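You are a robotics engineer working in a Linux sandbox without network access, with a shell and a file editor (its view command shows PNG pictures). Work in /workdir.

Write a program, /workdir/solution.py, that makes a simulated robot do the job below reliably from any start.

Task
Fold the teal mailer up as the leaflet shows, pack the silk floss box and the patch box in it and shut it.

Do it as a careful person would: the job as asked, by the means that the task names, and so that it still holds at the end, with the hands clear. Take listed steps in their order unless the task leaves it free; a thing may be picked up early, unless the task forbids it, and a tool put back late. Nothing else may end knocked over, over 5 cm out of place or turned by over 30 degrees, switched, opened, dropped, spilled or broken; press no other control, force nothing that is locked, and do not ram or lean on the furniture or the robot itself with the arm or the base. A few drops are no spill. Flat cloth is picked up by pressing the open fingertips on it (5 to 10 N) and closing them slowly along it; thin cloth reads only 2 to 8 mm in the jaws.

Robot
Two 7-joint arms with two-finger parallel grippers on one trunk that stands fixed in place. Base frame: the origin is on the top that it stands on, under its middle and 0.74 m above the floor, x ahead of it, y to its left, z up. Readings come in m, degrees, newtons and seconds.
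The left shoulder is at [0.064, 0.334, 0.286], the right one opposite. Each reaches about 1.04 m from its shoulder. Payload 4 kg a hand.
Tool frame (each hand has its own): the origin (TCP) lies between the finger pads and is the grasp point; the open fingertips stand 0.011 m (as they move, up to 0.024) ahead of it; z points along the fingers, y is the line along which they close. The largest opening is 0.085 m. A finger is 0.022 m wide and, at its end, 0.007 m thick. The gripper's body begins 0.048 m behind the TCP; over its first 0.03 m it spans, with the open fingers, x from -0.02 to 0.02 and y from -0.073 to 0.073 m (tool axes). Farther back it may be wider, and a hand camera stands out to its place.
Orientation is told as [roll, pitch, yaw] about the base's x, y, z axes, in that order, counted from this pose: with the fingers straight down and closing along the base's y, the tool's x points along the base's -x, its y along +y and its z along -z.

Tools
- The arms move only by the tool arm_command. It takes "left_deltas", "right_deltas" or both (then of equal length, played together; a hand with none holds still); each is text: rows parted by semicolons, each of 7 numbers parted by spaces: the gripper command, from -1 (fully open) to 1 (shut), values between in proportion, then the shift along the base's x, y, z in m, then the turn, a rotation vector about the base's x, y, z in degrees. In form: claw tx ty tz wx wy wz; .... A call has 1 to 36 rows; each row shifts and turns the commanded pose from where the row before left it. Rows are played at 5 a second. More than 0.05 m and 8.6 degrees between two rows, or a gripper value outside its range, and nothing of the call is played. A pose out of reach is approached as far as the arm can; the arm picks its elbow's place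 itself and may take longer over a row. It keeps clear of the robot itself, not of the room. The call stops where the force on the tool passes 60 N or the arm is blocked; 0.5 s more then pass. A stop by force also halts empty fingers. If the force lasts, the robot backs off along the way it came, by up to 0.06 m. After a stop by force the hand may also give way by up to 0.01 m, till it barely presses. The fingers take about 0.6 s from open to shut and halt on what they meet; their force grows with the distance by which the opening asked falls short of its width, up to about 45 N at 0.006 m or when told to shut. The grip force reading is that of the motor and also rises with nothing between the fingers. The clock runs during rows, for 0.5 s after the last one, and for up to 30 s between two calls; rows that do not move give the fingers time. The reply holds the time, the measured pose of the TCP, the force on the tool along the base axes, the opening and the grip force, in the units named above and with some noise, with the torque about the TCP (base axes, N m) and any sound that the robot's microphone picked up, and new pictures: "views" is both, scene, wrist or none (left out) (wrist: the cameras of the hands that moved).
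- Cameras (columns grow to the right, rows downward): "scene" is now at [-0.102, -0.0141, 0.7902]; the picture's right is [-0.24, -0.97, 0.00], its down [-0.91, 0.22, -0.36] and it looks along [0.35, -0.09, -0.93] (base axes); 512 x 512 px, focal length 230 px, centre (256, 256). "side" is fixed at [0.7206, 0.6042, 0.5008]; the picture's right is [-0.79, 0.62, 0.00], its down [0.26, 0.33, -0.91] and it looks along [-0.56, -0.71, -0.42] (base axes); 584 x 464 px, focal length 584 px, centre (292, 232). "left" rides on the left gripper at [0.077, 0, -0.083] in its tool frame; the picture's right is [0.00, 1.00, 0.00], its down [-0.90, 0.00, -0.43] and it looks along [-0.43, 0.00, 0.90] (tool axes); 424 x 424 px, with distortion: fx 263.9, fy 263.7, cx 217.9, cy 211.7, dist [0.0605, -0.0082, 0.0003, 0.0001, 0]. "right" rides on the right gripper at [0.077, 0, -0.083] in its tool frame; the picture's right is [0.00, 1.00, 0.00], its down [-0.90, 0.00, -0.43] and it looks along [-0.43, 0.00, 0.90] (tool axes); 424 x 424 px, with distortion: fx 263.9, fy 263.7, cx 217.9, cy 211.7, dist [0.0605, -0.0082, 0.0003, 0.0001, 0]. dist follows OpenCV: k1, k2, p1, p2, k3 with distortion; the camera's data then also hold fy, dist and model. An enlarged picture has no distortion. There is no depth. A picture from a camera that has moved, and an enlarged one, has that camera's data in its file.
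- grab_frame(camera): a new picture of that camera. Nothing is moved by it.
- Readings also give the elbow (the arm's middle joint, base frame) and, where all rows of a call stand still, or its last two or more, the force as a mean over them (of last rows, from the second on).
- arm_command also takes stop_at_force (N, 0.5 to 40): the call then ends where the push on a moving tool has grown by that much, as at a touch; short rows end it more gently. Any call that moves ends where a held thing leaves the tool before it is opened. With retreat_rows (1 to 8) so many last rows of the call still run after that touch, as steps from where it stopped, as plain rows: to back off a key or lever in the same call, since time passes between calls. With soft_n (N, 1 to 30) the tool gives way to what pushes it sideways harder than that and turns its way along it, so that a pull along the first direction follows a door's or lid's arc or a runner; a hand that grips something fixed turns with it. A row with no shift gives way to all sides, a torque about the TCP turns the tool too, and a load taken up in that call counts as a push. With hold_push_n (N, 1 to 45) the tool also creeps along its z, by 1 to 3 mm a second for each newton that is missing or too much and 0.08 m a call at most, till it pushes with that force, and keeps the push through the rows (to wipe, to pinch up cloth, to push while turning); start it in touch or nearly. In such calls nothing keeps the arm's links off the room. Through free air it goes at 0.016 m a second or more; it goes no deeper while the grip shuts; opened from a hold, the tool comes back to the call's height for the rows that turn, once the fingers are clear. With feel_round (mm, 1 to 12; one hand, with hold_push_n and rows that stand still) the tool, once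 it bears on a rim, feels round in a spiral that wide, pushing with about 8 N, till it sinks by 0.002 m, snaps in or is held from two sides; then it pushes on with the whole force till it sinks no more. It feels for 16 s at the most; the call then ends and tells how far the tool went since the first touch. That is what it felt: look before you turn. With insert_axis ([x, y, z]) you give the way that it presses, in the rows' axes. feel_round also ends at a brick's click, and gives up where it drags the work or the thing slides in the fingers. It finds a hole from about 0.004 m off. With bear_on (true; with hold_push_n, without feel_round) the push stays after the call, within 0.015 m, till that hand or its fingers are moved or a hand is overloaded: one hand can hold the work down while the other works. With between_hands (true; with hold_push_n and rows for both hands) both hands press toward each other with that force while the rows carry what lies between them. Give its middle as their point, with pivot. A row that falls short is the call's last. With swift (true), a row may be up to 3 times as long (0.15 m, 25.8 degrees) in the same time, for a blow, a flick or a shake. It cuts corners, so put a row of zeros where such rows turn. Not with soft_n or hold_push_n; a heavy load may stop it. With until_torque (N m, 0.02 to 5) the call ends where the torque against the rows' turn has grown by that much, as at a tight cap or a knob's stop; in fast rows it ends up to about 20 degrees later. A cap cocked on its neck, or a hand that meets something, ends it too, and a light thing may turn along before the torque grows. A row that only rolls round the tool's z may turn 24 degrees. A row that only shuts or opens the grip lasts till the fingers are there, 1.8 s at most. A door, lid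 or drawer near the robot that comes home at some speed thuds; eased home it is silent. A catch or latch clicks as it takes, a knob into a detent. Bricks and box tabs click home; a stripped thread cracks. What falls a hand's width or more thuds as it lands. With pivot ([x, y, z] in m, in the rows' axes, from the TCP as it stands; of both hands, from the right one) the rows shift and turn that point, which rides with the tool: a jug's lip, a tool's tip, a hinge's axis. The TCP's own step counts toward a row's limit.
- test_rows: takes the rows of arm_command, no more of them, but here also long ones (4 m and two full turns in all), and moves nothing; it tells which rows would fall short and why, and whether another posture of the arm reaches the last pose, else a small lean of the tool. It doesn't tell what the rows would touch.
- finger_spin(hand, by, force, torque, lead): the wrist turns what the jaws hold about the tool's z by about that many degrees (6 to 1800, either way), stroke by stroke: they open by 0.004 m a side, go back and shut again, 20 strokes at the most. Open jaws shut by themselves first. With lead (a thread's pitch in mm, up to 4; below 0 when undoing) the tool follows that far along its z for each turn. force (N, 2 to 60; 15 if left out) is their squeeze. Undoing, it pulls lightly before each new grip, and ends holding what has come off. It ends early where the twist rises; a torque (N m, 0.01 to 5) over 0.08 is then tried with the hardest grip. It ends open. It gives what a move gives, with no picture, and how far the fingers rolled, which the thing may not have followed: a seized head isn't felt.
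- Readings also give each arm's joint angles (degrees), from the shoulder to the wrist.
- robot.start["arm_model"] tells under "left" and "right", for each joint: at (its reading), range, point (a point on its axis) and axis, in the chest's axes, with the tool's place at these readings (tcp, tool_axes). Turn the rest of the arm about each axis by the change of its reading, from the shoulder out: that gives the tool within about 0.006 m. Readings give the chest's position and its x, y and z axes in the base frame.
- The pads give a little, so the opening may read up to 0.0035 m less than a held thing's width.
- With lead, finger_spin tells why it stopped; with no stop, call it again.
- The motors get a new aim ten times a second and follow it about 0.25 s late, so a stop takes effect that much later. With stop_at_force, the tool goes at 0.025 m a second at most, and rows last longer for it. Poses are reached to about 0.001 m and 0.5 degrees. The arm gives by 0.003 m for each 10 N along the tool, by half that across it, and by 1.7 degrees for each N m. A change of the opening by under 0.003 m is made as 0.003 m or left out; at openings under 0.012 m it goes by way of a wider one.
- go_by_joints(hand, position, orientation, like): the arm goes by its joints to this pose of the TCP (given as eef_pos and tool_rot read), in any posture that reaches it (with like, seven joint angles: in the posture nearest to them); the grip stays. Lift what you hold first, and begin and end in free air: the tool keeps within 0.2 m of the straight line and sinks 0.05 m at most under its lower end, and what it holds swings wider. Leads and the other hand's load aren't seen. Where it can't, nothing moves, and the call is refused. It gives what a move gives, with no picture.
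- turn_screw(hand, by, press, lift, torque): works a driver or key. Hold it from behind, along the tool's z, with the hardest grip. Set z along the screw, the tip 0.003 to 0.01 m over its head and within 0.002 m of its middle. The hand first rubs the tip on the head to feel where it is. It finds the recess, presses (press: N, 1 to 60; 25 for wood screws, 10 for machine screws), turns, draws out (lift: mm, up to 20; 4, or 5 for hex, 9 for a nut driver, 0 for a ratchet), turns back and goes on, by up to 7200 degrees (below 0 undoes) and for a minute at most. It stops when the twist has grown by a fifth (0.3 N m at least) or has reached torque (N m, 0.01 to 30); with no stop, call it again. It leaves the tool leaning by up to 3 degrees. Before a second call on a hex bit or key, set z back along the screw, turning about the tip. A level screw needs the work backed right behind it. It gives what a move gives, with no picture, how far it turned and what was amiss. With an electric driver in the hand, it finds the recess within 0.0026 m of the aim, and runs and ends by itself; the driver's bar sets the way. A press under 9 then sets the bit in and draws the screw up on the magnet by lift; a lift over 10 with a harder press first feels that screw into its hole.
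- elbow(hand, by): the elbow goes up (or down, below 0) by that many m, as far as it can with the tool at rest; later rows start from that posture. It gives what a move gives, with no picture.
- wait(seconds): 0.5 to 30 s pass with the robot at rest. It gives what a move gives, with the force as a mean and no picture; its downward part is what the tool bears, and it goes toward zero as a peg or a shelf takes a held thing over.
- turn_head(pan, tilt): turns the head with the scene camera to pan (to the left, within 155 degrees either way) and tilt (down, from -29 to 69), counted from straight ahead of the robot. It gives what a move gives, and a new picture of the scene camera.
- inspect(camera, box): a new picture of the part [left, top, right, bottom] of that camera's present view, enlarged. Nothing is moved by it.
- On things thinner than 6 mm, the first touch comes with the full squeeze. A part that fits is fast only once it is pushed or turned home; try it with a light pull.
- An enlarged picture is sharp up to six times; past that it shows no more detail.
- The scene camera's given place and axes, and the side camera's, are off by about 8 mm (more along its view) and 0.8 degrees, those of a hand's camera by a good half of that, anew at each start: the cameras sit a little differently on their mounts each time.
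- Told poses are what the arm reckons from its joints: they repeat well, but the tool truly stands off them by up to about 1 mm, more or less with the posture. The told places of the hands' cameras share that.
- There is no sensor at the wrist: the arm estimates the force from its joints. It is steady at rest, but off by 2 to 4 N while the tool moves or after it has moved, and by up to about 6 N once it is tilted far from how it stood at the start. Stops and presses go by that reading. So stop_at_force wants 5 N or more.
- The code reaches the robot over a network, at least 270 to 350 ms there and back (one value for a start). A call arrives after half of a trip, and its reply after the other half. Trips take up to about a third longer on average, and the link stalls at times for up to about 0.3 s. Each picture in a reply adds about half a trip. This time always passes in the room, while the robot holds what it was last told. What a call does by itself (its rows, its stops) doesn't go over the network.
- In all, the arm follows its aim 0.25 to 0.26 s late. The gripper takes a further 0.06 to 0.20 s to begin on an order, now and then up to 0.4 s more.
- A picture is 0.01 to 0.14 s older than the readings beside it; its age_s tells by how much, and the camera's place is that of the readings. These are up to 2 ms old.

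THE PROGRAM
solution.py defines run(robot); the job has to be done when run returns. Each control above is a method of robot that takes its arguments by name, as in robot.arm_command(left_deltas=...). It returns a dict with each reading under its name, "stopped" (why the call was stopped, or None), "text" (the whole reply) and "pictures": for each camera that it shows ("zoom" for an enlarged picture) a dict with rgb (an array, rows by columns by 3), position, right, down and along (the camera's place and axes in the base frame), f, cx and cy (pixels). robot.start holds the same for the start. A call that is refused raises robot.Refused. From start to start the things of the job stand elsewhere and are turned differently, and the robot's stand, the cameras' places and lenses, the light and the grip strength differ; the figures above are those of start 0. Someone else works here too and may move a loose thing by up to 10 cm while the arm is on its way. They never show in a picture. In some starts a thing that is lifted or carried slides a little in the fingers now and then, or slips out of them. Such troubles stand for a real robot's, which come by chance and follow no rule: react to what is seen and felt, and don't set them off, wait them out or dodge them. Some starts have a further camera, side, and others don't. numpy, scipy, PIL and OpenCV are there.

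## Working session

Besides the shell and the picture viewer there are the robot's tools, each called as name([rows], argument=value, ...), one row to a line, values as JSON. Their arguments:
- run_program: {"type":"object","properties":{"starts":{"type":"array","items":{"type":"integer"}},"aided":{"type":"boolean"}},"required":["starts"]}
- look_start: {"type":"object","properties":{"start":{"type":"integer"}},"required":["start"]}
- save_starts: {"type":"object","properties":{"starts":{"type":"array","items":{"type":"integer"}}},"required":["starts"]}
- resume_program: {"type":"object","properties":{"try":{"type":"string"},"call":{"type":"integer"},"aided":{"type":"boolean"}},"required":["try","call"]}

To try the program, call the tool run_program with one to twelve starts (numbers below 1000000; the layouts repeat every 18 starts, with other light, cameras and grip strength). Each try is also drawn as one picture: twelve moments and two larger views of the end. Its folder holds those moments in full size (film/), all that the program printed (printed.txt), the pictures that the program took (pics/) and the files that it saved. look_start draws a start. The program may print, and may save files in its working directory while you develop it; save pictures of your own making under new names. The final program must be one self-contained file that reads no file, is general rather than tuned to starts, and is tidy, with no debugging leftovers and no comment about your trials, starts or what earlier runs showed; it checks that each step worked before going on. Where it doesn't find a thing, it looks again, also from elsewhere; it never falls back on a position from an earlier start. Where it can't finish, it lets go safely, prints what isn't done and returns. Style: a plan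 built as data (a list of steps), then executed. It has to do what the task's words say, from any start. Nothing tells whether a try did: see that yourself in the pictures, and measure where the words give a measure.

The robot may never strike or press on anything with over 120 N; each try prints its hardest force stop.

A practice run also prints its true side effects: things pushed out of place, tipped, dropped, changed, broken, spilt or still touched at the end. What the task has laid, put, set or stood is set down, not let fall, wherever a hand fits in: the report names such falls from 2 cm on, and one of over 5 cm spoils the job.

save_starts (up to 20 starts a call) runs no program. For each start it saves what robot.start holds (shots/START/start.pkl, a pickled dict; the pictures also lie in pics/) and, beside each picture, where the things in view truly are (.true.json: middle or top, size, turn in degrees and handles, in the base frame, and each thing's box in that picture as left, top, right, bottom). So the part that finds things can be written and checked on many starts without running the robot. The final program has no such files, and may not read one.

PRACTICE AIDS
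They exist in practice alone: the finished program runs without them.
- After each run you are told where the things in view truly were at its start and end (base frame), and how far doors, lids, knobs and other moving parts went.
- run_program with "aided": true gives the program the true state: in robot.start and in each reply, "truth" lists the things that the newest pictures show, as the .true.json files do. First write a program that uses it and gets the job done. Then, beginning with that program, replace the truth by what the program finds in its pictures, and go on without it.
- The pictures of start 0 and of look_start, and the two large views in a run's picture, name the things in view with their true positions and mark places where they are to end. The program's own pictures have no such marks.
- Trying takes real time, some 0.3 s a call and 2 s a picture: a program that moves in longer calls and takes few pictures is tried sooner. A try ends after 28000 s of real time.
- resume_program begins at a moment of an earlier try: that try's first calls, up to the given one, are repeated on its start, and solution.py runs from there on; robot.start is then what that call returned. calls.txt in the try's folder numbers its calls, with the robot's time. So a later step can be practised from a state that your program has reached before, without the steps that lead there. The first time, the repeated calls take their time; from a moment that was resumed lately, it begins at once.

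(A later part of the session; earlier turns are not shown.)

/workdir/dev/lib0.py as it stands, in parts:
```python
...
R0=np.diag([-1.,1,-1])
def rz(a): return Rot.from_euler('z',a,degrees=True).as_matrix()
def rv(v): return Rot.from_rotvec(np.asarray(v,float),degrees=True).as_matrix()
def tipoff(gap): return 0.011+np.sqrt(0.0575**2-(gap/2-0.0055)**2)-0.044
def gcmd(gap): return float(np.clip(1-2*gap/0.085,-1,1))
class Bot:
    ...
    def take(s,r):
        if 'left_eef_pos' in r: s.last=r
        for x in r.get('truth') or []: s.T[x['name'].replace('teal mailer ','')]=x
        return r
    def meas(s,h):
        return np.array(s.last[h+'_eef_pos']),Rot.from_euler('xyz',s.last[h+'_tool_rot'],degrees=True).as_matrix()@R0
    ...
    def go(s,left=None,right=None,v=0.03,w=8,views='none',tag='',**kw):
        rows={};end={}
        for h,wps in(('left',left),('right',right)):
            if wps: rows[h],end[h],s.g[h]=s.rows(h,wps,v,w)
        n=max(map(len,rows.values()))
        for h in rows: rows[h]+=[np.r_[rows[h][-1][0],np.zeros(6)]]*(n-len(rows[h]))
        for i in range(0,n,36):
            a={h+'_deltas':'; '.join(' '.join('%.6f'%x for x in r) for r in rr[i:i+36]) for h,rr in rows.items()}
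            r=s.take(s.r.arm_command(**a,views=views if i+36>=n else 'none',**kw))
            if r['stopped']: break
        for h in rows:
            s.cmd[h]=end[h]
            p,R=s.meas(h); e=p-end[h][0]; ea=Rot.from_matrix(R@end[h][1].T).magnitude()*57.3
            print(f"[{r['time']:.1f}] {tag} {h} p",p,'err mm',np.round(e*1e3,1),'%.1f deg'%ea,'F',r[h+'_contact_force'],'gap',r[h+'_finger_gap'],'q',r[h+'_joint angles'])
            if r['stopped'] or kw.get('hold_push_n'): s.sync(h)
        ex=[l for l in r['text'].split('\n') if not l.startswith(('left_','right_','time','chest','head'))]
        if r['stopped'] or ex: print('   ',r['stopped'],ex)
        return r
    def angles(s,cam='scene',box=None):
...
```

```bash
cd /workdir; cat $(ls -d runs/* | tail -1)/printed.txt
```

```text
[5.4]  left p [0.3    0.1205 0.2006] err mm [0.  0.5 0.6] 0.3 deg F [-0.1, -1.1, 0.3] gap 0.0 q [-17.0, 36.7, -87.2, 116.6, 40.3, 67.2, 175.3]
[5.4]  right p [ 0.17   -0.1295  0.1236] err mm [-0.9 -0.8 -0.6] 0.1 deg F [-2.8, -1.3, -0.8] gap 0.0 q [69.5, 8.7, 9.6, 140.0, -2.6, 31.4, -67.8]
    None ["left joints allow a turn about the tool's z of: [40.0, -360.0]", "right joints allow a turn about the tool's z of: [170.0, -350.0]"]
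[10.7]  right p [ 0.1702 -0.129   0.036 ] err mm [-0.7 -0.3 -0.2] 0.1 deg F [-1.6, 0.3, -1.5] gap 0.0 q [28.8, 36.5, -44.3, 144.9, 74.5, 25.5, -149.9]
    None ["right joints allow a turn about the tool's z of: [40.0, -340.0]"]
[12.6]  right p [ 0.1711 -0.1297  0.0267] err mm [ 0.2 -1.  12.5] 0.1 deg F [0.9, -1.3, -1.3] gap 0.0 q [16.1, 56.5, -70.7, 145.1, 83.6, 52.4, -163.1]
    stopped in row 5 (right hand): the force on the tool changed by as much as was asked; the commanded pose now lies on the row's line, as far along as the tool got ["right joints allow a turn about the tool's z of: [10.0, -350.0]", "stopped in row 5 (right hand): the force on the tool changed by as much as was asked; the commanded pose now lies on the row's line, as far along as the tool got"]
[14.4]  right p [ 0.1674 -0.1255  0.0264] err mm [-3.7  4.2 -0.3] 0.7 deg F [-8.3, 1.7, 18.9] gap 0.0 q [16.7, 56.3, -70.3, 145.1, 84.0, 51.5, -163.5]
    None ["right joints allow a turn about the tool's z of: [10.0, -340.0]"]
[18.0]  left p [0.1401 0.1295 0.0725] err mm [ 0.9  0.1 36.3] 0.3 deg F [0.0, -0.8, 0.6] gap 0.0 q [28.8, 92.8, -121.2, 145.0, 65.3, 109.4, 175.6]
    None ['left hand out of reach, approached as far as the arm can: row 14 (row 14: joint 4, 7 at its end (1 is at the shoulder); short by 0.006 m and 0.0 degrees)', "left joints allow a turn about the tool's z of: [0.0, -360.0]"]
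[21.4]  left p [0.1447 0.1259 0.053 ] err mm [ 5.5 -3.5 38.8] 0.5 deg F [-0.1, -0.4, -0.1] gap 0.0 q [29.6, 98.8, -120.7, 145.2, 68.7, 114.1, 175.5]
    None ["left joints allow a turn about the tool's z of: [0.0, 0.0]"]
[23.0]  left p [0.1447 0.1258 0.0531] err mm [ 5.5 -3.6 38.9] 0.5 deg F [-0.1, -0.3, 0.0] gap 0.0 q [29.6, 98.8, -120.7, 145.2, 68.7, 114.1, 175.5]
    None ["left joints allow a turn about the tool's z of: [0.0, 0.0]"]
[24.4]  left p [0.1434 0.1269 0.064 ] err mm [ 4.2 -2.5 39. ] 0.6 deg F [1.3, -0.3, -0.2] gap 0.0 q [29.2, 95.9, -121.3, 144.8, 66.7, 112.2, 175.5]
    None ["left joints allow a turn about the tool's z of: [0.0, -360.0]"]
   ANG {'front wall': 0.6} ([0.166, -0.088, 0.002], 97.0, 0) 16
[27.9]  left p [0.1433 0.108  0.0651] err mm [ 0.5  8.4 40.1] 0.7 deg F [-0.5, -1.0, -0.4] gap 0.0 q [32.4, 98.9, -123.2, 141.8, 68.1, 117.2, 175.4]
    None ['left hand out of reach, approached as far as the arm can: row 11 (row 11: joint 6, 7 at its end (1 is at the shoulder); short by 0.004 m and 0.0 degrees)', "left joints allow a turn about the tool's z of: [0.0, -360.0]"]
   ANG {'front wall': 0.6} ([0.166, -0.088, 0.002], 97.0, 0) 16
[32.5]  left p [0.1433 0.1146 0.1126] err mm [-0.1  7.6 39.5] 0.8 deg F [-1.8, 0.6, -0.9] gap 0.0 q [31.1, 90.2, -128.0, 139.1, 59.3, 113.9, 175.4]
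    None ["left joints allow a turn about the tool's z of: [0.0, -360.0]"]
   ANG {'front wall': 0.6} ([0.166, -0.088, 0.002], 97.0, 0) 16
[34.4]  left p [0.1437 0.1111 0.1203] err mm [-0.1  7.1 39.2] 0.7 deg F [-0.7, 0.1, -1.2] gap 0.0 q [31.6, 89.7, -129.2, 137.9, 58.5, 114.8, 175.5]
    None ["left joints allow a turn about the tool's z of: [0.0, -360.0]"]
   ANG {'front wall': 0.6} ([0.166, -0.088, 0.002], 97.0, 0) 16
[36.5]  left p [0.1444 0.1067 0.1281] err mm [ 0.   7.6 39. ] 0.8 deg F [0.4, 0.2, -0.1] gap 0.0 q [32.1, 89.3, -130.2, 136.4, 57.8, 115.9, 175.8]
    None ["left joints allow a turn about the tool's z of: [0.0, -360.0]"]
   ANG {'front wall': 0.6} ([0.166, -0.088, 0.002], 97.0, 0) 16
[38.7]  left p [0.1444 0.0999 0.1362] err mm [-0.8  7.8 39.1] 0.7 deg F [0.1, -1.1, -0.9] gap 0.0 q [33.1, 89.1, -131.3, 134.7, 57.5, 117.3, 176.0]
    None ["left joints allow a turn about the tool's z of: [0.0, -360.0]"]
   ANG {'front wall': 0.6} ([0.166, -0.088, 0.002], 97.0, 0) 16
```

```bash
cd /workdir; ls runs/003_start4/pics; python3 -c "
import cv2, numpy as np,glob
f=sorted(glob.glob('runs/003_start4/pics/*side.png'))[-1]; g=sorted(glob.glob('runs/003_start4/pics/*zoom.png'))[-1]
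a=cv2.imread(f);b=cv2.imread(g)
cv2.imwrite('v/a.png',np.hstack([cv2.resize(a,(876,696),interpolation=cv2.INTER_CUBIC),cv2.resize(b,(876,696),interpolation=cv2.INTER_CUBIC)]))"
```

```text
000_left.json
000_left.png
000_right.json
000_right.png
000_scene.json
000_scene.png
000_side.json
000_side.png
001_left.json
001_left.png
001_right.json
001_right.png
001_scene.json
001_scene.png
006_left.json
006_left.png
006_scene.json
006_scene.png
011_zoom.json
011_zoom.png
013_zoom.json
013_zoom.png
016_zoom.json
016_zoom.png
019_zoom.json
019_zoom.png
021_zoom.json
021_zoom.png
023_zoom.json
023_zoom.png
```

View /workdir/v/a.png

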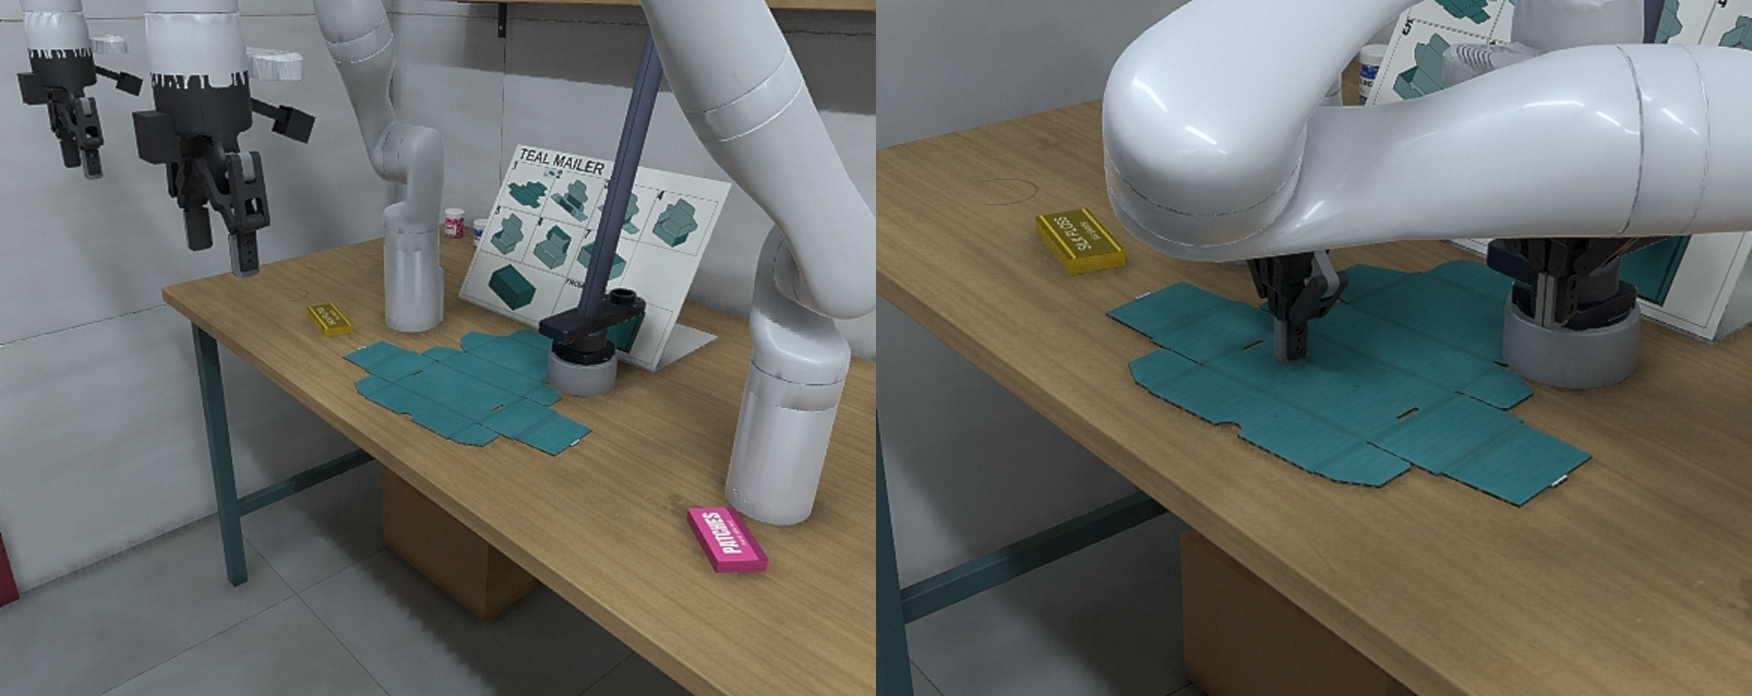

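```bash
cd /workdir; cat > dev/kin.py <<'E'
class Arm:
    def __init__(s,start,h):
        m=start['arm_model'][h]; s.h=h
        c=np.array(start['chest position']); A=np.array(start['chest axes']).T
        s.at=np.radians(m['at']); s.lim=np.radians(m['range'])
        s.P=np.array(m['point'])@A.T+c; s.ax=np.array(m['axis'])@A.T
        s.ax/=np.linalg.norm(s.ax,axis=1)[:,None]
        s.tcp=A@m['tcp']+c; s.R=A@np.array(m['tool_axes']).T
        s.K=[np.array([[0,-a[2],a[1]],[a[2],0,-a[0]],[-a[1],a[0],0]]) for a in s.ax]
        s.K2=[k@k for k in s.K]
    def fk(s,q):
        R=np.eye(3);t=np.zeros(3);P=[];A=[]
        for i in range(7):
            P.append(R@s.P[i]+t);A.append(R@s.ax[i]); d=q[i]-s.at[i]
            Q=np.eye(3)+np.sin(d)*s.K[i]+(1-np.cos(d))*s.K2[i]
            t=t+R@(s.P[i]-Q@s.P[i]);R=R@Q
        return R@s.tcp+t,R@s.R,np.array(P),np.array(A)
    def ik(s,p,R,q,it=60,rest=None):
        q=np.array(q,float)
        for k in range(it):
            x,Q,P,A=s.fk(q); E=R@Q.T
            e=np.r_[p-x,0.3*cv2.Rodrigues(E)[0].ravel()]
            J=np.vstack([np.cross(A,x-P).T,0.3*A.T])
            Ji=J.T@np.linalg.inv(J@J.T+1e-5*np.eye(6))
            d=Ji@e
            n=np.zeros(7); n[2]=-0.3*q[2]; n[4]=-0.3*q[4]
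            n=n-Ji@(J@n)
            if np.abs(e).max()<2e-5 and np.abs(n).max()<2e-3: break
            d=d+n; q=q+d*min(1,0.4/np.abs(d).max())
        q=(q+np.pi)%(2*np.pi)-np.pi
        return q,np.abs(e).max()
    def margin(s,q): return np.degrees(np.minimum(q-s.lim[:,0],s.lim[:,1]-q))
    def solve(s,p,R):
        w=p-0.31*R[:,2]-s.P[0]; az=np.arctan2(w[1],w[0]); sg=1 if s.h=='left' else -1
        q,e=s.ik(p,R,[-sg*az,0.3,0,1.9,0,1.0,0])
        return q,e
def hand(yaw,lean=(0,0)):
    """camera towards base direction yaw; wrist leaning by (x,y) degrees"""
    return rv([-lean[1],lean[0],0])@rz(yaw+180)@R0
E
cat > dev/t.py <<'E'
exec(open('dev/lib0.py').read()); exec(open('dev/kin.py').read())
import pickle
st=pickle.load(open('shots/0/start.pkl','rb'))
L=Arm(st,'left');Rr=Arm(st,'right')
print(L.fk(np.radians([-17.0, 36.7, -87.2, 116.6, 40.3, 67.2, 175.3]))[0], Rr.fk(np.radians([69.5, 8.7, 9.6, 140.0, -2.6, 31.4, -67.8]))[0])
for A,sg in((L,1),(Rr,-1)):
  for tip in([0.22,0,0],[0.22,0.08*sg,0],[0.22,-0.1*sg,0]):
    for lean in((0,0),(20,0),(20,15*sg),(45,0),(60,0),(80,0),(0,-20*sg),(-15,0)):
        R=hand(0,lean); p=np.array(tip)-0.024*R[:,2]
        q,e=A.solve(p,R); print(A.h,tip,lean,np.degrees(q).round(0),'%.4f'%e,A.margin(q).min().round(0),A.fk(q)[2][3].round(2))
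E
python3 dev/t.py
```

```text
[0.2992 0.1204 0.2004] [ 0.17   -0.1296  0.1239]
left [0.22, 0, 0] (0, 0) [ 64.  36.   0. 122.  -1.  22. -63.] 0.0000 23.0 [0.17 0.11 0.63]
left [0.22, 0, 0] (20, 0) [ 42.  44. -11. 110. -12.  40. -41.] 0.0000 35.0 [0.28 0.14 0.59]
left [0.22, 0, 0] (20, 15) [ 22.  45. -28. 121. -15.  22. -29.] 0.0000 24.0 [0.34 0.22 0.58]
left [0.22, 0, 0] (45, 0) [ 31.  59. -14.  91. -18.  66. -29.] 0.0000 51.0 [0.37 0.15 0.5 ]
left [0.22, 0, 0] (60, 0) [ 28.  71. -15.  79. -20.  82. -27.] 0.0000 35.0 [0.41 0.15 0.43]
left [0.22, 0, 0] (80, 0) [ 26.  87. -17.  62. -23. 102. -28.] 0.0000 15.0 [0.44 0.15 0.31]
left [0.22, 0, 0] (0, -20) [ 73.  46.   5. 102.   5.  51. -73.] 0.0000 43.0 [0.15 0.04 0.58]
left [0.22, 0, 0] (-15, 0) [ 93.  38.  22. 128.   7.  13. -83.] 0.0000 17.0 [0.05 0.07 0.62]
left [0.22, 0.08, 0] (0, 0) [ 57.  33.   0. 135.  -1.  13. -56.] 0.0000 10.0 [0.19 0.14 0.64]
left [0.22, 0.08, 0] (20, 0) [ 34.  40. -11. 121. -11.  34. -33.] 0.0000 24.0 [0.29 0.18 0.61]
left [0.22, 0.08, 0] (20, 15) [ 11.  44. -28. 130. -14.  19. -20.] 0.0000 15.0 [0.34 0.28 0.59]
left [0.22, 0.08, 0] (45, 0) [ 25.  56. -11. 102. -16.  62. -22.] 0.0000 43.0 [0.38 0.19 0.52]
left [0.22, 0.08, 0] (60, 0) [ 22.  67. -12.  89. -17.  78. -20.] 0.0000 39.0 [0.42 0.19 0.45]
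left [0.22, 0.08, 0] (80, 0) [ 20.  83. -12.  73. -19.  99. -20.] 0.0000 18.0 [0.45 0.19 0.34]
left [0.22, 0.08, 0] (0, -20) [ 71.  41.   7. 116.   6.  41. -70.] 0.0000 29.0 [0.16 0.07 0.6 ]
left [0.22, 0.08, 0] (-15, 0) [ 92.  35.  25. 142.   1.   0. -72.] 0.0000 3.0 [0.06 0.08 0.63]
left [0.22, -0.1, 0] (0, 0) [ 70.  43.   0. 104.  -1.  34. -69.] 0.0000 41.0 [0.16 0.06 0.6 ]
left [0.22, -0.1, 0] (20, 0) [ 51.  50. -11.  93. -12.  49. -50.] 0.0000 52.0 [0.27 0.08 0.56]
left [0.22, -0.1, 0] (20, 15) [ 36.  48. -24. 107. -16.  28. -38.] 0.0000 38.0 [0.32 0.15 0.57]
left [0.22, -0.1, 0] (45, 0) [ 39.  65. -16.  75. -19.  73. -39.] 0.0000 44.0 [0.36 0.09 0.46]
left [0.22, -0.1, 0] (60, 0) [ 36.  77. -18.  61. -22.  89. -37.] 0.0000 28.0 [0.39 0.1  0.39]
left [0.22, -0.1, 0] (80, 0) [ 34.  94. -22.  40. -27. 109. -40.] 0.0000 8.0 [0.41 0.1  0.26]
left [0.22, -0.1, 0] (0, -20) [ 75.  54.   4.  80.   3.  65. -75.] 0.0000 52.0 [0.15 0.   0.53]
left [0.22, -0.1, 0] (-15, 0) [ 91.  43.  16. 109.   9.  27. -88.] 0.0000 36.0 [0.06 0.04 0.59]
right [0.22, 0, 0] (0, 0) [ 64.  36.   0. 122.  -1.  22. -63.] 0.0000 23.0 [ 0.17 -0.11  0.63]
right [0.22, 0, 0] (20, 0) [ 42.  44. -11. 110. -12.  40. -41.] 0.0000 35.0 [ 0.28 -0.14  0.59]
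right [0.22, 0, 0] (20, -15) [ 22.  45. -27. 121. -15.  22. -29.] 0.0000 24.0 [ 0.34 -0.22  0.58]
right [0.22, 0, 0] (45, 0) [ 31.  59. -14.  91. -18.  66. -29.] 0.0000 51.0 [ 0.37 -0.15  0.5 ]
right [0.22, 0, 0] (60, 0) [ 28.  71. -15.  79. -20.  82. -27.] 0.0000 35.0 [ 0.41 -0.15  0.43]
right [0.22, 0, 0] (80, 0) [ 26.  87. -17.  62. -23. 102. -28.] 0.0000 15.0 [ 0.44 -0.15  0.31]
right [0.22, 0, 0] (0, 20) [ 73.  46.   5. 102.   5.  51. -73.] 0.0000 43.0 [ 0.15 -0.04  0.58]
right [0.22, 0, 0] (-15, 0) [ 93.  38.  22. 128.   7.  13. -83.] 0.0000 17.0 [ 0.05 -0.07  0.62]
right [0.22, -0.08, 0] (0, 0) [ 57.  33.   0. 134.  -1.  13. -56.] 0.0000 11.0 [ 0.19 -0.14  0.64]
right [0.22, -0.08, 0] (20, 0) [ 34.  40. -11. 121. -11.  34. -33.] 0.0000 24.0 [ 0.29 -0.18  0.61]
right [0.22, -0.08, 0] (20, -15) [ 11.  44. -28. 130. -14.  19. -20.] 0.0000 15.0 [ 0.34 -0.28  0.59]
right [0.22, -0.08, 0] (45, 0) [ 25.  56. -11. 101. -16.  62. -22.] 0.0000 44.0 [ 0.38 -0.19  0.52]
right [0.22, -0.08, 0] (60, 0) [ 22.  68. -12.  89. -17.  78. -20.] 0.0000 39.0 [ 0.42 -0.19  0.45]
right [0.22, -0.08, 0] (80, 0) [ 20.  83. -12.  73. -19.  99. -20.] 0.0000 18.0 [ 0.45 -0.19  0.34]
right [0.22, -0.08, 0] (0, 20) [ 71.  41.   7. 116.   6.  41. -70.] 0.0000 29.0 [ 0.16 -0.07  0.6 ]
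right [0.22, -0.08, 0] (-15, 0) [ 92.  35.  25. 142.   1.   0. -72.] 0.0000 3.0 [ 0.06 -0.08  0.63]
right [0.22, 0.1, 0] (0, 0) [ 70.  43.   0. 104.  -1.  34. -69.] 0.0000 41.0 [ 0.16 -0.06  0.6 ]
right [0.22, 0.1, 0] (20, 0) [ 51.  50. -11.  93. -12.  49. -50.] 0.0000 52.0 [ 0.27 -0.08  0.56]
right [0.22, 0.1, 0] (20, -15) [ 36.  48. -24. 107. -16.  28. -38.] 0.0000 38.0 [ 0.32 -0.15  0.57]
right [0.22, 0.1, 0] (45, 0) [ 39.  65. -16.  75. -19.  73. -39.] 0.0000 44.0 [ 0.36 -0.09  0.46]
right [0.22, 0.1, 0] (60, 0) [ 36.  77. -18.  61. -22.  89. -37.] 0.0000 28.0 [ 0.39 -0.1   0.39]
right [0.22, 0.1, 0] (80, 0) [ 35.  94. -22.  40. -27. 109. -40.] 0.0000 8.0 [ 0.41 -0.1   0.26]
right [0.22, 0.1, 0] (0, 20) [ 75.  54.   4.  80.   3.  65. -75.] 0.0000 52.0 [ 0.15 -0.    0.53]
right [0.22, 0.1, 0] (-15, 0) [ 91.  43.  16. 109.   9.  27. -88.] 0.0000 36.0 [ 0.06 -0.04  0.59]
```

```bash
cd /workdir; cat >> dev/lib0.py <<'E'
    def jump(s,h,p,R):
        A=Arm(s.r.start,h); q,e=A.solve(np.array(p,float),R)
        o=Rot.from_matrix(R@R0.T).as_euler('xyz',degrees=True)
        r=s.take(s.r.go_by_joints(hand=h,position=[float(x) for x in p],orientation=[float(x) for x in o],like=[float(x) for x in np.degrees(q)]))
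        s.cmd[h]=(np.array(p,float),R)
        print(f"[{r['time']:.1f}] jump {h}",r[h+'_eef_pos'],r[h+'_joint angles'],np.degrees(q).round(),r['stopped'])
    def frame(s):
        m=s.T['teal mailer']; c=np.array(m['centre'])*[1,1,0]; B=rz(m['yaw'])
        return (lambda x,y,z: c+B@[x,y,z]),B,m['yaw']
def TIP(p,R,gap=0): return (np.array(p,float)-tipoff(gap)*R[:,2],R,gcmd(gap))
_log=open('log.txt','w')
import builtins
def print(*a): builtins.print(*a,file=_log,flush=True)
E
cat > dev/e1.py <<'E'
def run(robot):
    b=Bot(robot); W,B,yaw=b.frame(); box=[150,150,450,350]
    b.go(left=[(None,None,1)]*3,right=[(None,None,1)]*3)
    R=hand(yaw-90)
    b.jump('left',[0.25,0.0,0.2],R)
    b.go(left=[TIP(W(0,0,0.012),R,0.07)])
    b.go(left=[TIP(W(0,0,-0.01),R,0.07)],stop_at_force=6,v=0.002)
    b.go(left=[(None,None,None)]*3)
    p=b.meas('left')[0]
    b.go(left=[([0.18,0.0,p[2]],hand(0),None)],v=0.01,w=2)
    b.go(left=[(None,None,None)]*3)
    b.angles('side',box)
    b.go(left=[([0.18,0.0,0.05],hand(0),None)])
    b.angles('scene'); W,B,yaw=b.frame()
    R=hand(90,(0,8))
    b.go(left=[TIP(W(0.06,0.0,0.05),R),TIP(W(0.06,0.0,0.012),R)])
    b.go(left=[TIP(W(0.06,0,-0.01),R)],stop_at_force=12,v=0.002)
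    b.go(left=[(None,None,None)]*3)
    R=hand(-90,(0,-8)); x=-0.045
    b.jump('right',W(x,-0.13,0.15),R)
    b.go(right=[TIP(W(x,-0.125,0.012),R)])
    b.go(right=[TIP(W(x,-0.125,-0.01),R)],stop_at_force=6,v=0.002)
    b.go(right=[(None,None,None)]*3)
    b.go(right=[TIP(W(x,-0.125,0.0015),R)]*3)
    b.angles('side',box)
    b.go(right=[TIP(W(x,-0.10,0.0015),R)],stop_at_force=5,v=0.002)
    b.angles('side',box)
    p=b.meas('right')[0]
    for th in (10,20,40,60):
        a=np.radians(th)
        b.go(right=[(p+B@[0,0.057*(1-np.cos(a)),0.057*np.sin(a)],None,None)],v=0.003)
        b.angles('side',box)
E
cat > mk.sh <<'E'
cat dev/lib0.py dev/kin.py dev/$1.py > solution.py
E
cat > last.sh <<'E'
d=$(ls -d runs/* | tail -1); echo $d; cat $d/log.txt | cut -c1-${1:-260}
E
sh mk.sh e1
```

```text
(no output)
```

run_program(starts=[4], aided=true)

```text
start 4: the program ran to its end; ended at 58 s after 29 calls; force stops 0; side effects: gift mailer is still touched; picture: runs/004_start4/film.png
truly, at the start (base frame, m): teal mailer middle [0.166, -0.089, 0.002], turned 97.0 degrees; silk floss box middle [0.177, -0.412, 0.008], turned -105.0 degrees; teal mailer inside top [0.162, -0.09, 0.003], turned 97.0 degrees; patch box middle [0.168, 0.343, 0.008], turned -126.0 degrees; teal mailer right front ear middle [0.227, 0.02, 0.002], turned to -0.0 degrees (shut 90.0, open 0.0); teal mailer front wall middle [0.241, -0.08, 0.002], turned to 0.0 degrees (shut 90.0, open 0.0)
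truly, at the end (base frame, m): teal mailer middle [0.157, -0.084, 0.002], turned 94.0 degrees; silk floss box middle [0.177, -0.412, 0.008], turned -105.0 degrees; teal mailer inside top [0.153, -0.085, 0.003], turned 94.0 degrees; patch box middle [0.168, 0.343, 0.008], turned -126.0 degrees; teal mailer right outer wall middle [0.149, 0.027, 0.002], turned to 0.0 degrees (shut 90.0, open 0.0); teal mailer right front ear middle [0.224, 0.021, 0.002], turned to 0.0 degrees (shut 90.0, open 0.0); teal mailer right wall top middle [0.146, 0.059, 0.002], turned to 0.0 degrees (shut 90.0, open 0.0); teal mailer front wall middle [0.233, -0.079, 0.002], turned to 0.0 degrees (shut 90.0, open 0.0); teal mailer left front ear middle [0.24, -0.179, 0.002], turned to 0.0 degrees (shut 90.0, open 0.0); teal mailer right back ear middle [0.075, 0.01, 0.002], turned to 0.0 degrees (shut 90.0, open 0.0); teal mailer back wall middle [0.082, -0.09, 0.002], turned to -0.0 degrees (shut 90.0, open 0.0); teal mailer right inner wall middle [0.144, 0.09, 0.002], turned to -0.0 degrees (shut 90.0, open 0.0); teal mailer left outer wall middle [0.166, -0.196, 0.002], turned to 0.0 degrees (shut 90.0, open 0.0); teal mailer left wall top middle [0.169, -0.228, 0.002], turned to -0.0 degrees (shut 90.0, open 0.0); teal mailer left inner wall middle [0.171, -0.259, 0.002], turned to -0.0 degrees (shut 90.0, open 0.0); teal mailer lid middle [0.007, -0.096, 0.002], turned to 0.0 degrees (shut 90.0, open 0.0)
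truly, parts that move: teal mailer right front ear turns from 90 (shut) to 0 (open) degrees: -0 at the start, -0 to -0 on the way, 0 at the end; teal mailer front wall turns from 90 (shut) to 0 (open) degrees: 0 at the start, 0 to 0 on the way, 0 at the end; teal mailer right outer wall turns from 90 (shut) to 0 (open) degrees: -0 at the start, -0 to -0 on the way, 0 at the end; teal mailer right wall top turns from 90 (shut) to 0 (open) degrees: -0 at the start, -0 to -0 on the way, 0 at the end; teal mailer right inner wall turns from 90 (shut) to 0 (open) degrees: -0 at the start, -0 to -0 on the way, -0 at the end; teal mailer right back ear turns from 90 (shut) to 0 (open) degrees: 0 at the start, 0 to 0 on the way, 0 at the end; teal mailer left front ear turns from 90 (shut) to 0 (open) degrees: -0 at the start, -0 to -0 on the way, 0 at the end; teal mailer back wall turns from 90 (shut) to 0 (open) degrees: -0 at the start, -0 to -0 on the way, -0 at the end
```

```bash
cd /workdir; sh last.sh
```

```text
runs/004_start4
[2.1]  left p [0.5429 0.0254 0.3177] err mm [-0.1 -0.4  0. ] 0.1 deg F [0.0, 0.0, 0.0] gap 0.0 q [25.7, 38.5, -15.4, 50.6, 9.5, 91.8, 142.5]
[2.1]  right p [ 0.511  -0.4755  0.3062] err mm [ 0.1  0.  -0.1] 0.0 deg F [0.2, 0.0, 0.0] gap 0.0 q [16.1, 29.8, 57.3, 78.9, -24.8, 84.5, -140.0]
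    None ["left joints allow a turn about the tool's z of: [40.0, -350.0]", "right joints allow a turn about the tool's z of: [60.0, -360.0]"]
[13.6] jump left [0.25, -0.0006, 0.2003] [60.9, 16.9, 1.1, 107.8, -0.1, 55.4, -66.5] [ 60.  17.   1. 108.  -0.  55. -67.] None
[16.0]  left p [ 0.1663 -0.0891  0.0273] err mm [ 0.3 -0.1 -1.1] 0.3 deg F [0.1, -0.5, 0.2] gap 0.0704 q [76.2, 40.3, 0.6, 108.9, -0.2, 31.0, -82.4]
    None ["left joints allow a turn about the tool's z of: [320.0, -130.0]"]
[18.3]  left p [ 0.1662 -0.0888  0.0191] err mm [ 0.2  0.2 12.7] 0.2 deg F [0.4, -1.1, 1.1] gap 0.0704 q [76.0, 41.2, 0.5, 109.3, -0.4, 29.6, -82.2]
    stopped in row 7 (left hand): the force on the tool changed by as much as was asked; the commanded pose now lies on the row's line, as far along as the tool got ["left joints allow a turn about the tool's z of: [320.0, -130.0]", "stopped in row 7 (left han
[19.7]  left p [ 0.1662 -0.0889  0.0191] err mm [ 0.  -0.1  0. ] 0.0 deg F [0.3, -1.1, 1.0] gap 0.0704 q [76.0, 41.2, 0.5, 109.2, -0.4, 29.6, -82.3]
    None ["left joints allow a turn about the tool's z of: [320.0, -130.0]"]
[22.3]  left p [0.1797 0.0004 0.0193] err mm [-0.3  0.4  0.2] 0.0 deg F [-0.2, -0.6, 0.5] gap 0.0704 q [68.6, 36.1, -1.7, 124.9, 3.1, 19.0, -72.9]
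    None ["left joints allow a turn about the tool's z of: [320.0, -160.0]"]
[23.7]  left p [ 0.1796 -0.      0.0192] err mm [-0.4 -0.   0.1] 0.1 deg F [-0.2, -0.7, 0.6] gap 0.0704 q [68.7, 36.2, -1.6, 124.8, 3.1, 19.0, -73.0]
    None ["left joints allow a turn about the tool's z of: [320.0, -160.0]"]
   ANG {} ([0.167, -0.084, 0.002], 97.0, 0) 16
[25.4]  left p [0.1798 0.0006 0.0501] err mm [-0.2  0.6  0.1] 0.2 deg F [0.9, -0.4, -0.8] gap 0.0704 q [68.4, 31.4, -2.0, 124.0, 2.7, 24.5, -72.6]
    None ["left joints allow a turn about the tool's z of: [320.0, -160.0]"]
   ANG {} ([0.167, -0.084, 0.002], 97.0, 0) 16
[29.5]  left p [ 0.1591 -0.0214  0.0356] err mm [-0.6 -0.3 -0.4] 0.4 deg F [0.3, -0.1, -0.3] gap 0.0 q [79.1, 32.5, 9.6, 129.8, -37.2, 12.8, -125.7]
    None ["left joints allow a turn about the tool's z of: [360.0, -80.0]"]
[31.8]  left p [ 0.1593 -0.0212  0.0281] err mm [-0.4 -0.1 14.1] 0.4 deg F [-0.1, -0.4, 1.6] gap 0.0 q [77.4, 33.7, 7.5, 130.1, -38.3, 11.0, -124.5]
    stopped in row 8 (left hand): the force on the tool changed by as much as was asked; the commanded pose now lies on the row's line, as far along as the tool got ["left joints allow a turn about the tool's z of: [360.0, -80.0]", "stopped in row 8 (left hand
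[33.3]  left p [ 0.1593 -0.0212  0.0281] err mm [0. 0. 0.] 0.0 deg F [-0.1, -0.2, 1.4] gap 0.0 q [77.5, 33.7, 7.5, 130.0, -38.2, 11.0, -124.5]
    None ["left joints allow a turn about the tool's z of: [360.0, -80.0]"]
[36.9] jump right [0.3015, -0.1128, 0.1498] [33.6, 13.0, -2.2, 126.7, -10.3, 36.1, -117.9] [  33.   13.   -3.  127.  -10.   36. -118.] None
[38.5]  right p [ 0.2965 -0.1168  0.0356] err mm [-0.1  0.  -0.4] 0.2 deg F [-1.8, 0.3, -1.5] gap 0.0 q [29.9, 31.2, -7.3, 135.0, -16.3, 9.7, -110.3]
    None ["right joints allow a turn about the tool's z of: [120.0, -360.0]"]
[40.9]  right p [ 0.2972 -0.1164  0.0251] err mm [ 0.6  0.4 11.1] 0.1 deg F [1.3, -0.7, 0.5] gap 0.0 q [29.4, 33.3, -8.0, 135.2, -16.6, 7.3, -109.7]
    stopped in row 8 (right hand): the force on the tool changed by as much as was asked; the commanded pose now lies on the row's line, as far along as the tool got ["right joints allow a turn about the tool's z of: [120.0, -360.0]", "stopped in row 8 (right 
[42.3]  right p [ 0.2972 -0.1164  0.0251] err mm [0. 0. 0.] 0.0 deg F [1.3, -0.7, 0.3] gap 0.0 q [29.4, 33.3, -8.0, 135.3, -16.6, 7.3, -109.7]
    None ["right joints allow a turn about the tool's z of: [120.0, -360.0]"]
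[43.7]  right p [ 0.2961 -0.1176  0.0251] err mm [-0.5 -0.8 -0.4] 0.1 deg F [-0.4, -0.5, 1.5] gap 0.0 q [29.3, 33.2, -8.1, 135.5, -16.6, 7.1, -109.7]
    None ["right joints allow a turn about the tool's z of: [120.0, -360.0]"]
   ANG {} ([0.167, -0.084, 0.002], 97.0, 0) 16
[47.6]  right p [ 0.2715 -0.1193  0.0253] err mm [-0.2  0.6 -0.2] 0.1 deg F [-0.9, 0.6, -0.7] gap 0.0 q [31.0, 32.6, -9.4, 139.2, -18.3, 3.6, -110.6]
    None ["right joints allow a turn about the tool's z of: [120.0, -360.0]"]
   ANG {} ([0.158, -0.084, 0.002], 95.0, 0) 16
[49.7]  right p [ 0.2704 -0.1194  0.0349] err mm [-0.2  0.  -0.3] 0.1 deg F [-1.5, 1.4, -1.1] gap 0.0 q [31.7, 30.5, -8.6, 139.1, -18.4, 5.9, -110.8]
    None ["right joints allow a turn about the tool's z of: [120.0, -360.0]"]
   ANG {} ([0.157, -0.084, 0.002], 94.0, 0) 16
[51.7]  right p [ 0.268  -0.1198  0.0451] err mm [-0.1 -0.1  0.3] 0.1 deg F [-2.4, 0.0, -1.9] gap 0.0 q [32.7, 28.3, -7.6, 139.1, -18.5, 8.2, -111.2]
    None ["right joints allow a turn about the tool's z of: [120.0, -360.0]"]
   ANG {} ([0.157, -0.084, 0.002], 94.0, 0) 16
[54.4]  right p [ 0.2579 -0.1211  0.0615] err mm [-0.4 -0.2 -0.4] 0.2 deg F [-1.2, 1.6, -2.8] gap 0.0 q [34.9, 24.3, -6.0, 139.8, -18.6, 11.3, -112.4]
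    None ["right joints allow a turn about the tool's z of: [120.0, -360.0]"]
   ANG {} ([0.157, -0.084, 0.002], 94.0, 0) 16
[57.1]  right p [ 0.2436 -0.1231  0.0742] err mm [ 0.4 -0.3 -0.5] 0.1 deg F [-0.3, 0.3, -0.3] gap 0.0 q [37.6, 20.8, -4.8, 141.2, -18.7, 13.3, -114.1]
    None ["right joints allow a turn about the tool's z of: [120.0, -360.0]"]
   ANG {} ([0.157, -0.084, 0.002], 94.0, 0) 16
```

```bash
cd /workdir; python3 - <<'E'
s=open('dev/lib0.py').read()
a=s.index('            print(f"[{r[\'time\']:.1f}] {tag} {h} p"'); b=s.index("            if r['stopped'] or kw")
s=s[:a]+"            print(f\"[{r['time']:.0f}] {tag} {h[0]}\",(p+tipoff(r[h+'_finger_gap'])*R[:,2]).round(4),'e',np.round(e*1e3,1),'%.1f'%ea,'F',r[h+'_contact_force'],r[h+'_finger_gap'],'STOP' if r['stopped'] else '')\n"+s[b:]
s=s.replace("if not l.startswith(('left_','right_','time','chest','head'))]","if not l.startswith(('left_','right_','time','chest','head')) and 'joints allow' not in l and 'as was asked' not in l]")
s=s.replace("if r['stopped'] or ex: print('   ',r['stopped'],ex)","if ex: print('   ',ex)")
open('dev/lib0.py','w').write(s)
E
cat > dev/e1.py <<'E'
def run(robot):
    b=Bot(robot); W,B,yaw=b.frame(); box=[150,150,450,350]
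    R=hand(yaw-90)
    b.jump('left',[0.25,0.0,0.2],R)
    b.go(left=[TIP(W(0,0,0.012),R,0.07)])
    b.go(left=[TIP(W(0,0,0.001),R,0.07)]*3,v=0.003)
    b.go(left=[TIP([0.2,0.0,0.001],hand(0),0.07)],v=0.01,w=2)
    b.go(left=[(None,None,None)]*3)
    b.angles('side',box)
    b.go(left=[([0.2,0.0,0.05],hand(0),None)])
    b.angles('scene'); W,B,yaw=b.frame()
    R=hand(90,(0,8))
    b.go(left=[TIP(W(0.06,0.0,0.05),R),TIP(W(0.06,0.0,0.012),R)])
    b.go(left=[TIP(W(0.06,0,-0.002),R)]*3,v=0.002)
    R=hand(-90,(0,-8)); x=-0.045
    b.jump('right',W(x,-0.13,0.15),R)
    b.go(right=[TIP(W(x,-0.125,0.012),R)])
    b.go(right=[TIP(W(x,-0.125,0.002),R)]*3,v=0.003)
    b.go(right=[TIP(W(x,-0.10,0.002),R)],stop_at_force=5,v=0.002)
    b.angles('side',box)
    p=b.meas('right')[0]+B@[0,0.001,0]
    b.go(right=[(p,None,None)]*3)
    for th in (10,20,40,60):
        a=np.radians(th)
        b.go(right=[(p+B@[0,0.057*(1-np.cos(a)),0.057*np.sin(a)],None,None)],v=0.003)
        b.angles('side',box)
E
sh mk.sh e1
```

```text
(no output)
```

run_program(starts=[4], aided=true)

```text
start 4: the program ran to its end; ended at 50 s after 24 calls; force stops 0; side effects: gift mailer is still touched; picture: runs/005_start4/film.png
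truly, at the start (base frame, m): teal mailer middle [0.166, -0.089, 0.002], turned 97.0 degrees; silk floss box middle [0.177, -0.412, 0.008], turned -105.0 degrees; teal mailer inside top [0.162, -0.09, 0.003], turned 97.0 degrees; patch box middle [0.168, 0.343, 0.008], turned -126.0 degrees; teal mailer right front ear middle [0.227, 0.02, 0.002], turned to -0.0 degrees (shut 90.0, open 0.0); teal mailer front wall middle [0.241, -0.08, 0.002], turned to 0.0 degrees (shut 90.0, open 0.0)
truly, at the end (base frame, m): teal mailer middle [0.186, -0.055, 0.002], turned 96.0 degrees; silk floss box middle [0.177, -0.412, 0.008], turned -105.0 degrees; teal mailer inside top [0.182, -0.055, 0.003], turned 96.0 degrees; patch box middle [0.168, 0.343, 0.008], turned -126.0 degrees; teal mailer right outer wall middle [0.173, 0.057, 0.002], turned to 0.0 degrees (shut 90.0, open 0.0); teal mailer right wall top middle [0.17, 0.088, 0.002], turned to 0.0 degrees (shut 90.0, open 0.0); teal mailer right back ear middle [0.1, 0.037, 0.002], turned to 0.0 degrees (shut 90.0, open 0.0); teal mailer right front ear middle [0.248, 0.053, 0.002], turned to 0.0 degrees (shut 90.0, open 0.0); teal mailer front wall middle [0.261, -0.046, 0.002], turned to 0.0 degrees (shut 90.0, open 0.0); teal mailer left front ear middle [0.271, -0.146, 0.002], turned to 0.0 degrees (shut 90.0, open 0.0); teal mailer back wall middle [0.11, -0.063, 0.002], turned to 0.0 degrees (shut 90.0, open 0.0); teal mailer right inner wall middle [0.166, 0.119, 0.002], turned to 0.0 degrees (shut 90.0, open 0.0); teal mailer left outer wall middle [0.198, -0.166, 0.002], turned to -0.0 degrees (shut 90.0, open 0.0); teal mailer left wall top middle [0.202, -0.198, 0.002], turned to 0.0 degrees (shut 90.0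, open 0.0); teal mailer right lid wing middle [0.026, 0.02, 0.002], turned to 0.0 degrees (shut 90.0, open 0.0); teal mailer lid middle [0.036, -0.071, 0.002], turned to -0.0 degrees (shut 90.0, open 0.0)
truly, parts that move: teal mailer right front ear turns from 90 (shut) to 0 (open) degrees: -0 at the start, -0 to -0 on the way, 0 at the end; teal mailer front wall turns from 90 (shut) to 0 (open) degrees: 0 at the start, 0 to 0.1 on the way, 0 at the end; teal mailer right outer wall turns from 90 (shut) to 0 (open) degrees: -0 at the start, -0 to -0 on the way, 0 at the end; teal mailer right wall top turns from 90 (shut) to 0 (open) degrees: -0 at the start, -0 to -0 on the way, 0 at the end; teal mailer right inner wall turns from 90 (shut) to 0 (open) degrees: -0 at the start, -0 to -0 on the way, 0 at the end; teal mailer right back ear turns from 90 (shut) to 0 (open) degrees: 0 at the start, 0 to 0 on the way, 0 at the end; teal mailer left front ear turns from 90 (shut) to 0 (open) degrees: -0 at the start, -0 to -0 on the way, 0 at the end; teal mailer back wall turns from 90 (shut) to 0 (open) degrees: -0 at the start, -0 to -0 on the way, 0 at the end
```

```bash
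cd /workdir; sh last.sh
```

```text
runs/005_start4
[11.4] jump left [0.2502, -0.0003, 0.2] [59.9, 17.0, -0.2, 107.7, 0.4, 55.4, -67.4] [ 60.  17.   1. 108.  -0.  55. -67.] None
[14]  l [ 0.1661 -0.0896  0.0112] e [ 0.  -0.6 -1. ] 0.2 F [-0.3, -0.7, 0.0] 0.0704 
[16]  l [ 0.1664 -0.0886  0.0026] e [0.4 0.4 1.4] 0.1 F [0.3, 0.3, 4.8] 0.0704 
[19]  l [ 0.1995 -0.0012  0.0028] e [-0.5 -1.1  1.5] 0.2 F [-0.5, -3.0, 4.3] 0.0708 
[20]  l [ 0.1995 -0.0011  0.0028] e [-0.5 -1.1  1.5] 0.2 F [-0.5, -2.8, 4.8] 0.0708 
   ANG {} ([0.185, -0.055, 0.002], 96.0, 0) 16
[22]  l [0.1999 0.0004 0.0331] e [-0.1  0.3 -0.7] 0.2 F [0.4, -1.2, -0.4] 0.0704 
   ANG {} ([0.185, -0.055, 0.002], 96.0, 0) 16
[26]  l [0.1778 0.0052 0.0114] e [-0.9  0.6 -0.6] 0.2 F [-0.2, 0.9, 0.6] 0.0 
[28]  l [0.1786 0.0053 0.0035] e [-0.1  0.7  5.5] 0.2 F [-2.0, 3.0, 16.1] 0.0 
[32.0] jump right [0.3184, -0.0863, 0.1497] [36.0, 16.3, -2.1, 121.7, -9.1, 37.5, -121.0] [  35.   16.   -3.  122.   -9.   37. -121.] None
[34]  r [ 0.3142 -0.0865  0.0121] e [0.3 0.3 0.1] 0.3 F [0.6, 1.6, 0.0] 0.0 
[36]  r [ 0.3142 -0.0867  0.0024] e [0.3 0.1 0.4] 0.3 F [-0.3, -1.3, -2.0] 0.0 
[39]  r [ 0.298  -0.0882  0.0038] e [8.8 1.1 1.8] 0.2 F [-2.2, -0.2, 0.6] 0.0 STOP
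   ANG {} ([0.186, -0.055, 0.002], 96.0, 0) 16
[41]  r [ 0.2983 -0.0882  0.0034] e [ 1.3  0.1 -0.4] 0.1 F [0.1, -0.1, 1.5] 0.0 
[42]  r [ 0.2974 -0.0885  0.0121] e [ 1.3 -0.1 -1.6] 0.1 F [-0.7, 1.5, -0.5] 0.0 
   ANG {} ([0.186, -0.055, 0.002], 96.0, 0) 16
[44]  r [ 0.2942 -0.0886  0.0211] e [ 0.6  0.1 -2.2] 0.1 F [-1.6, 1.5, -0.3] 0.0 
   ANG {} ([0.186, -0.055, 0.002], 96.0, 0) 16
[47]  r [ 0.2849 -0.0893  0.0381] e [ 1.2  0.4 -2.3] 0.1 F [-0.5, -0.4, -1.0] 0.0 
   ANG {} ([0.186, -0.055, 0.002], 96.0, 0) 16
[50]  r [ 0.2696 -0.091   0.0507] e [ 0.9  0.3 -2.5] 0.1 F [-1.7, 1.3, -1.1] 0.0 
   ANG {} ([0.186, -0.055, 0.002], 96.0, 0) 16
```

```bash
cd /workdir; cat > show.py <<'E'
import cv2,numpy as np,glob,sys
# usage: show.py [run] pattern  cols size [indices]
a=sys.argv[1:]
run=sorted(glob.glob('runs/*'))[-1] if a[0]=='-' else glob.glob('runs/%s*'%a[0])[0]
fs=sorted(glob.glob(run+'/'+a[1])); cols=int(a[2]); S=int(a[3])
if len(a)>4: fs=eval('fs[%s]'%a[4]) if ':' in a[4] else [fs[int(i)] for i in a[4].split(',')]
ims=[]
for f in fs:
    im=cv2.imread(f); h,w=im.shape[:2]
    if not ims: H=int(S*h/w)
    im=cv2.resize(im,(S,H),interpolation=cv2.INTER_AREA if S<w else cv2.INTER_CUBIC)
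    im=(255*(im/255.)**0.75).astype(np.uint8)
    cv2.putText(im,f.split('/')[-1][:-4],(4,14),0,0.5,(0,255,255),1); ims.append(im)
while len(ims)%cols: ims.append(ims[0]*0)
cv2.imwrite('v/a.png',np.vstack([np.hstack(ims[i:i+cols]) for i in range(0,len(ims),cols)]))
print(len(fs))
E
python3 show.py - 'pics/*zoom.png' 2 600 1,2
```

```text
2
```

View /workdir/v/a.png

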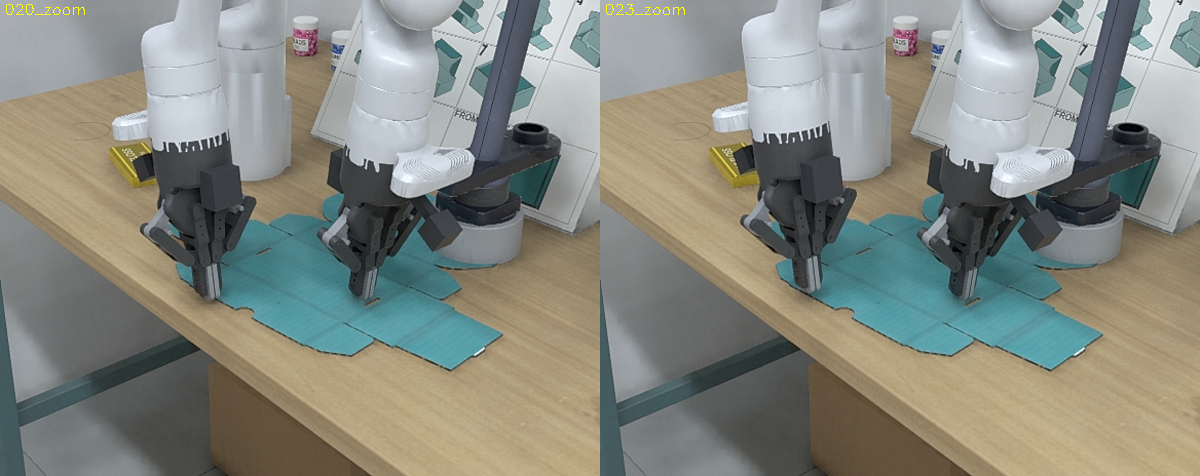

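```bash
cd /workdir; cat > dev/e1.py <<'E'
def run(robot):
    b=Bot(robot); W,B,yaw=b.frame(); box=[150,150,450,350]
    R=hand(yaw-90)
    b.jump('left',[0.25,0.0,0.2],R)
    b.go(left=[TIP(W(0,0,0.012),R,0.07)])
    b.go(left=[TIP(W(0,0,-0.003),R,0.07)]*3,v=0.003)
    b.go(left=[TIP([0.18,-0.02,-0.003],hand(0),0.07)],v=0.005,w=2)
    b.angles('side',box)
    b.go(left=[([0.18,-0.02,0.05],hand(0),None)])
    b.angles('scene'); W,B,yaw=b.frame()
    R=hand(90,(0,12))
    b.go(left=[TIP(W(0.06,0.0,0.05),R),TIP(W(0.06,0.0,0.012),R)])
    b.go(left=[TIP(W(0.06,0,-0.003),R)]*3,v=0.002)
    x=-0.05
    R=hand(yaw-90)
    b.jump('right',W(x,-0.13,0.15),R)
    for push in (0.001,0.002):
        b.go(right=[TIP(W(x,-0.125,0.012),R)])
        b.go(right=[TIP(W(x,-0.125,0.0003),R)]*3,v=0.003)
        y=-0.1045-0.011+push
        b.go(right=[TIP(W(x,y,0.0003),R)]*4,v=0.002)
        b.angles('side',box)
        for th in (5,15,30,60):
            a=np.radians(th)
            b.go(right=[TIP(W(x,y+0.057*(1-np.cos(a)),0.0003+0.057*np.sin(a)),R)],v=0.003)
            b.angles('side',box)
        b.go(right=[TIP(W(x,-0.135,0.05),R)])
        b.angles('side',box);W,B,yaw=b.frame()
E
sh mk.sh e1
```

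```text
(no output)
```

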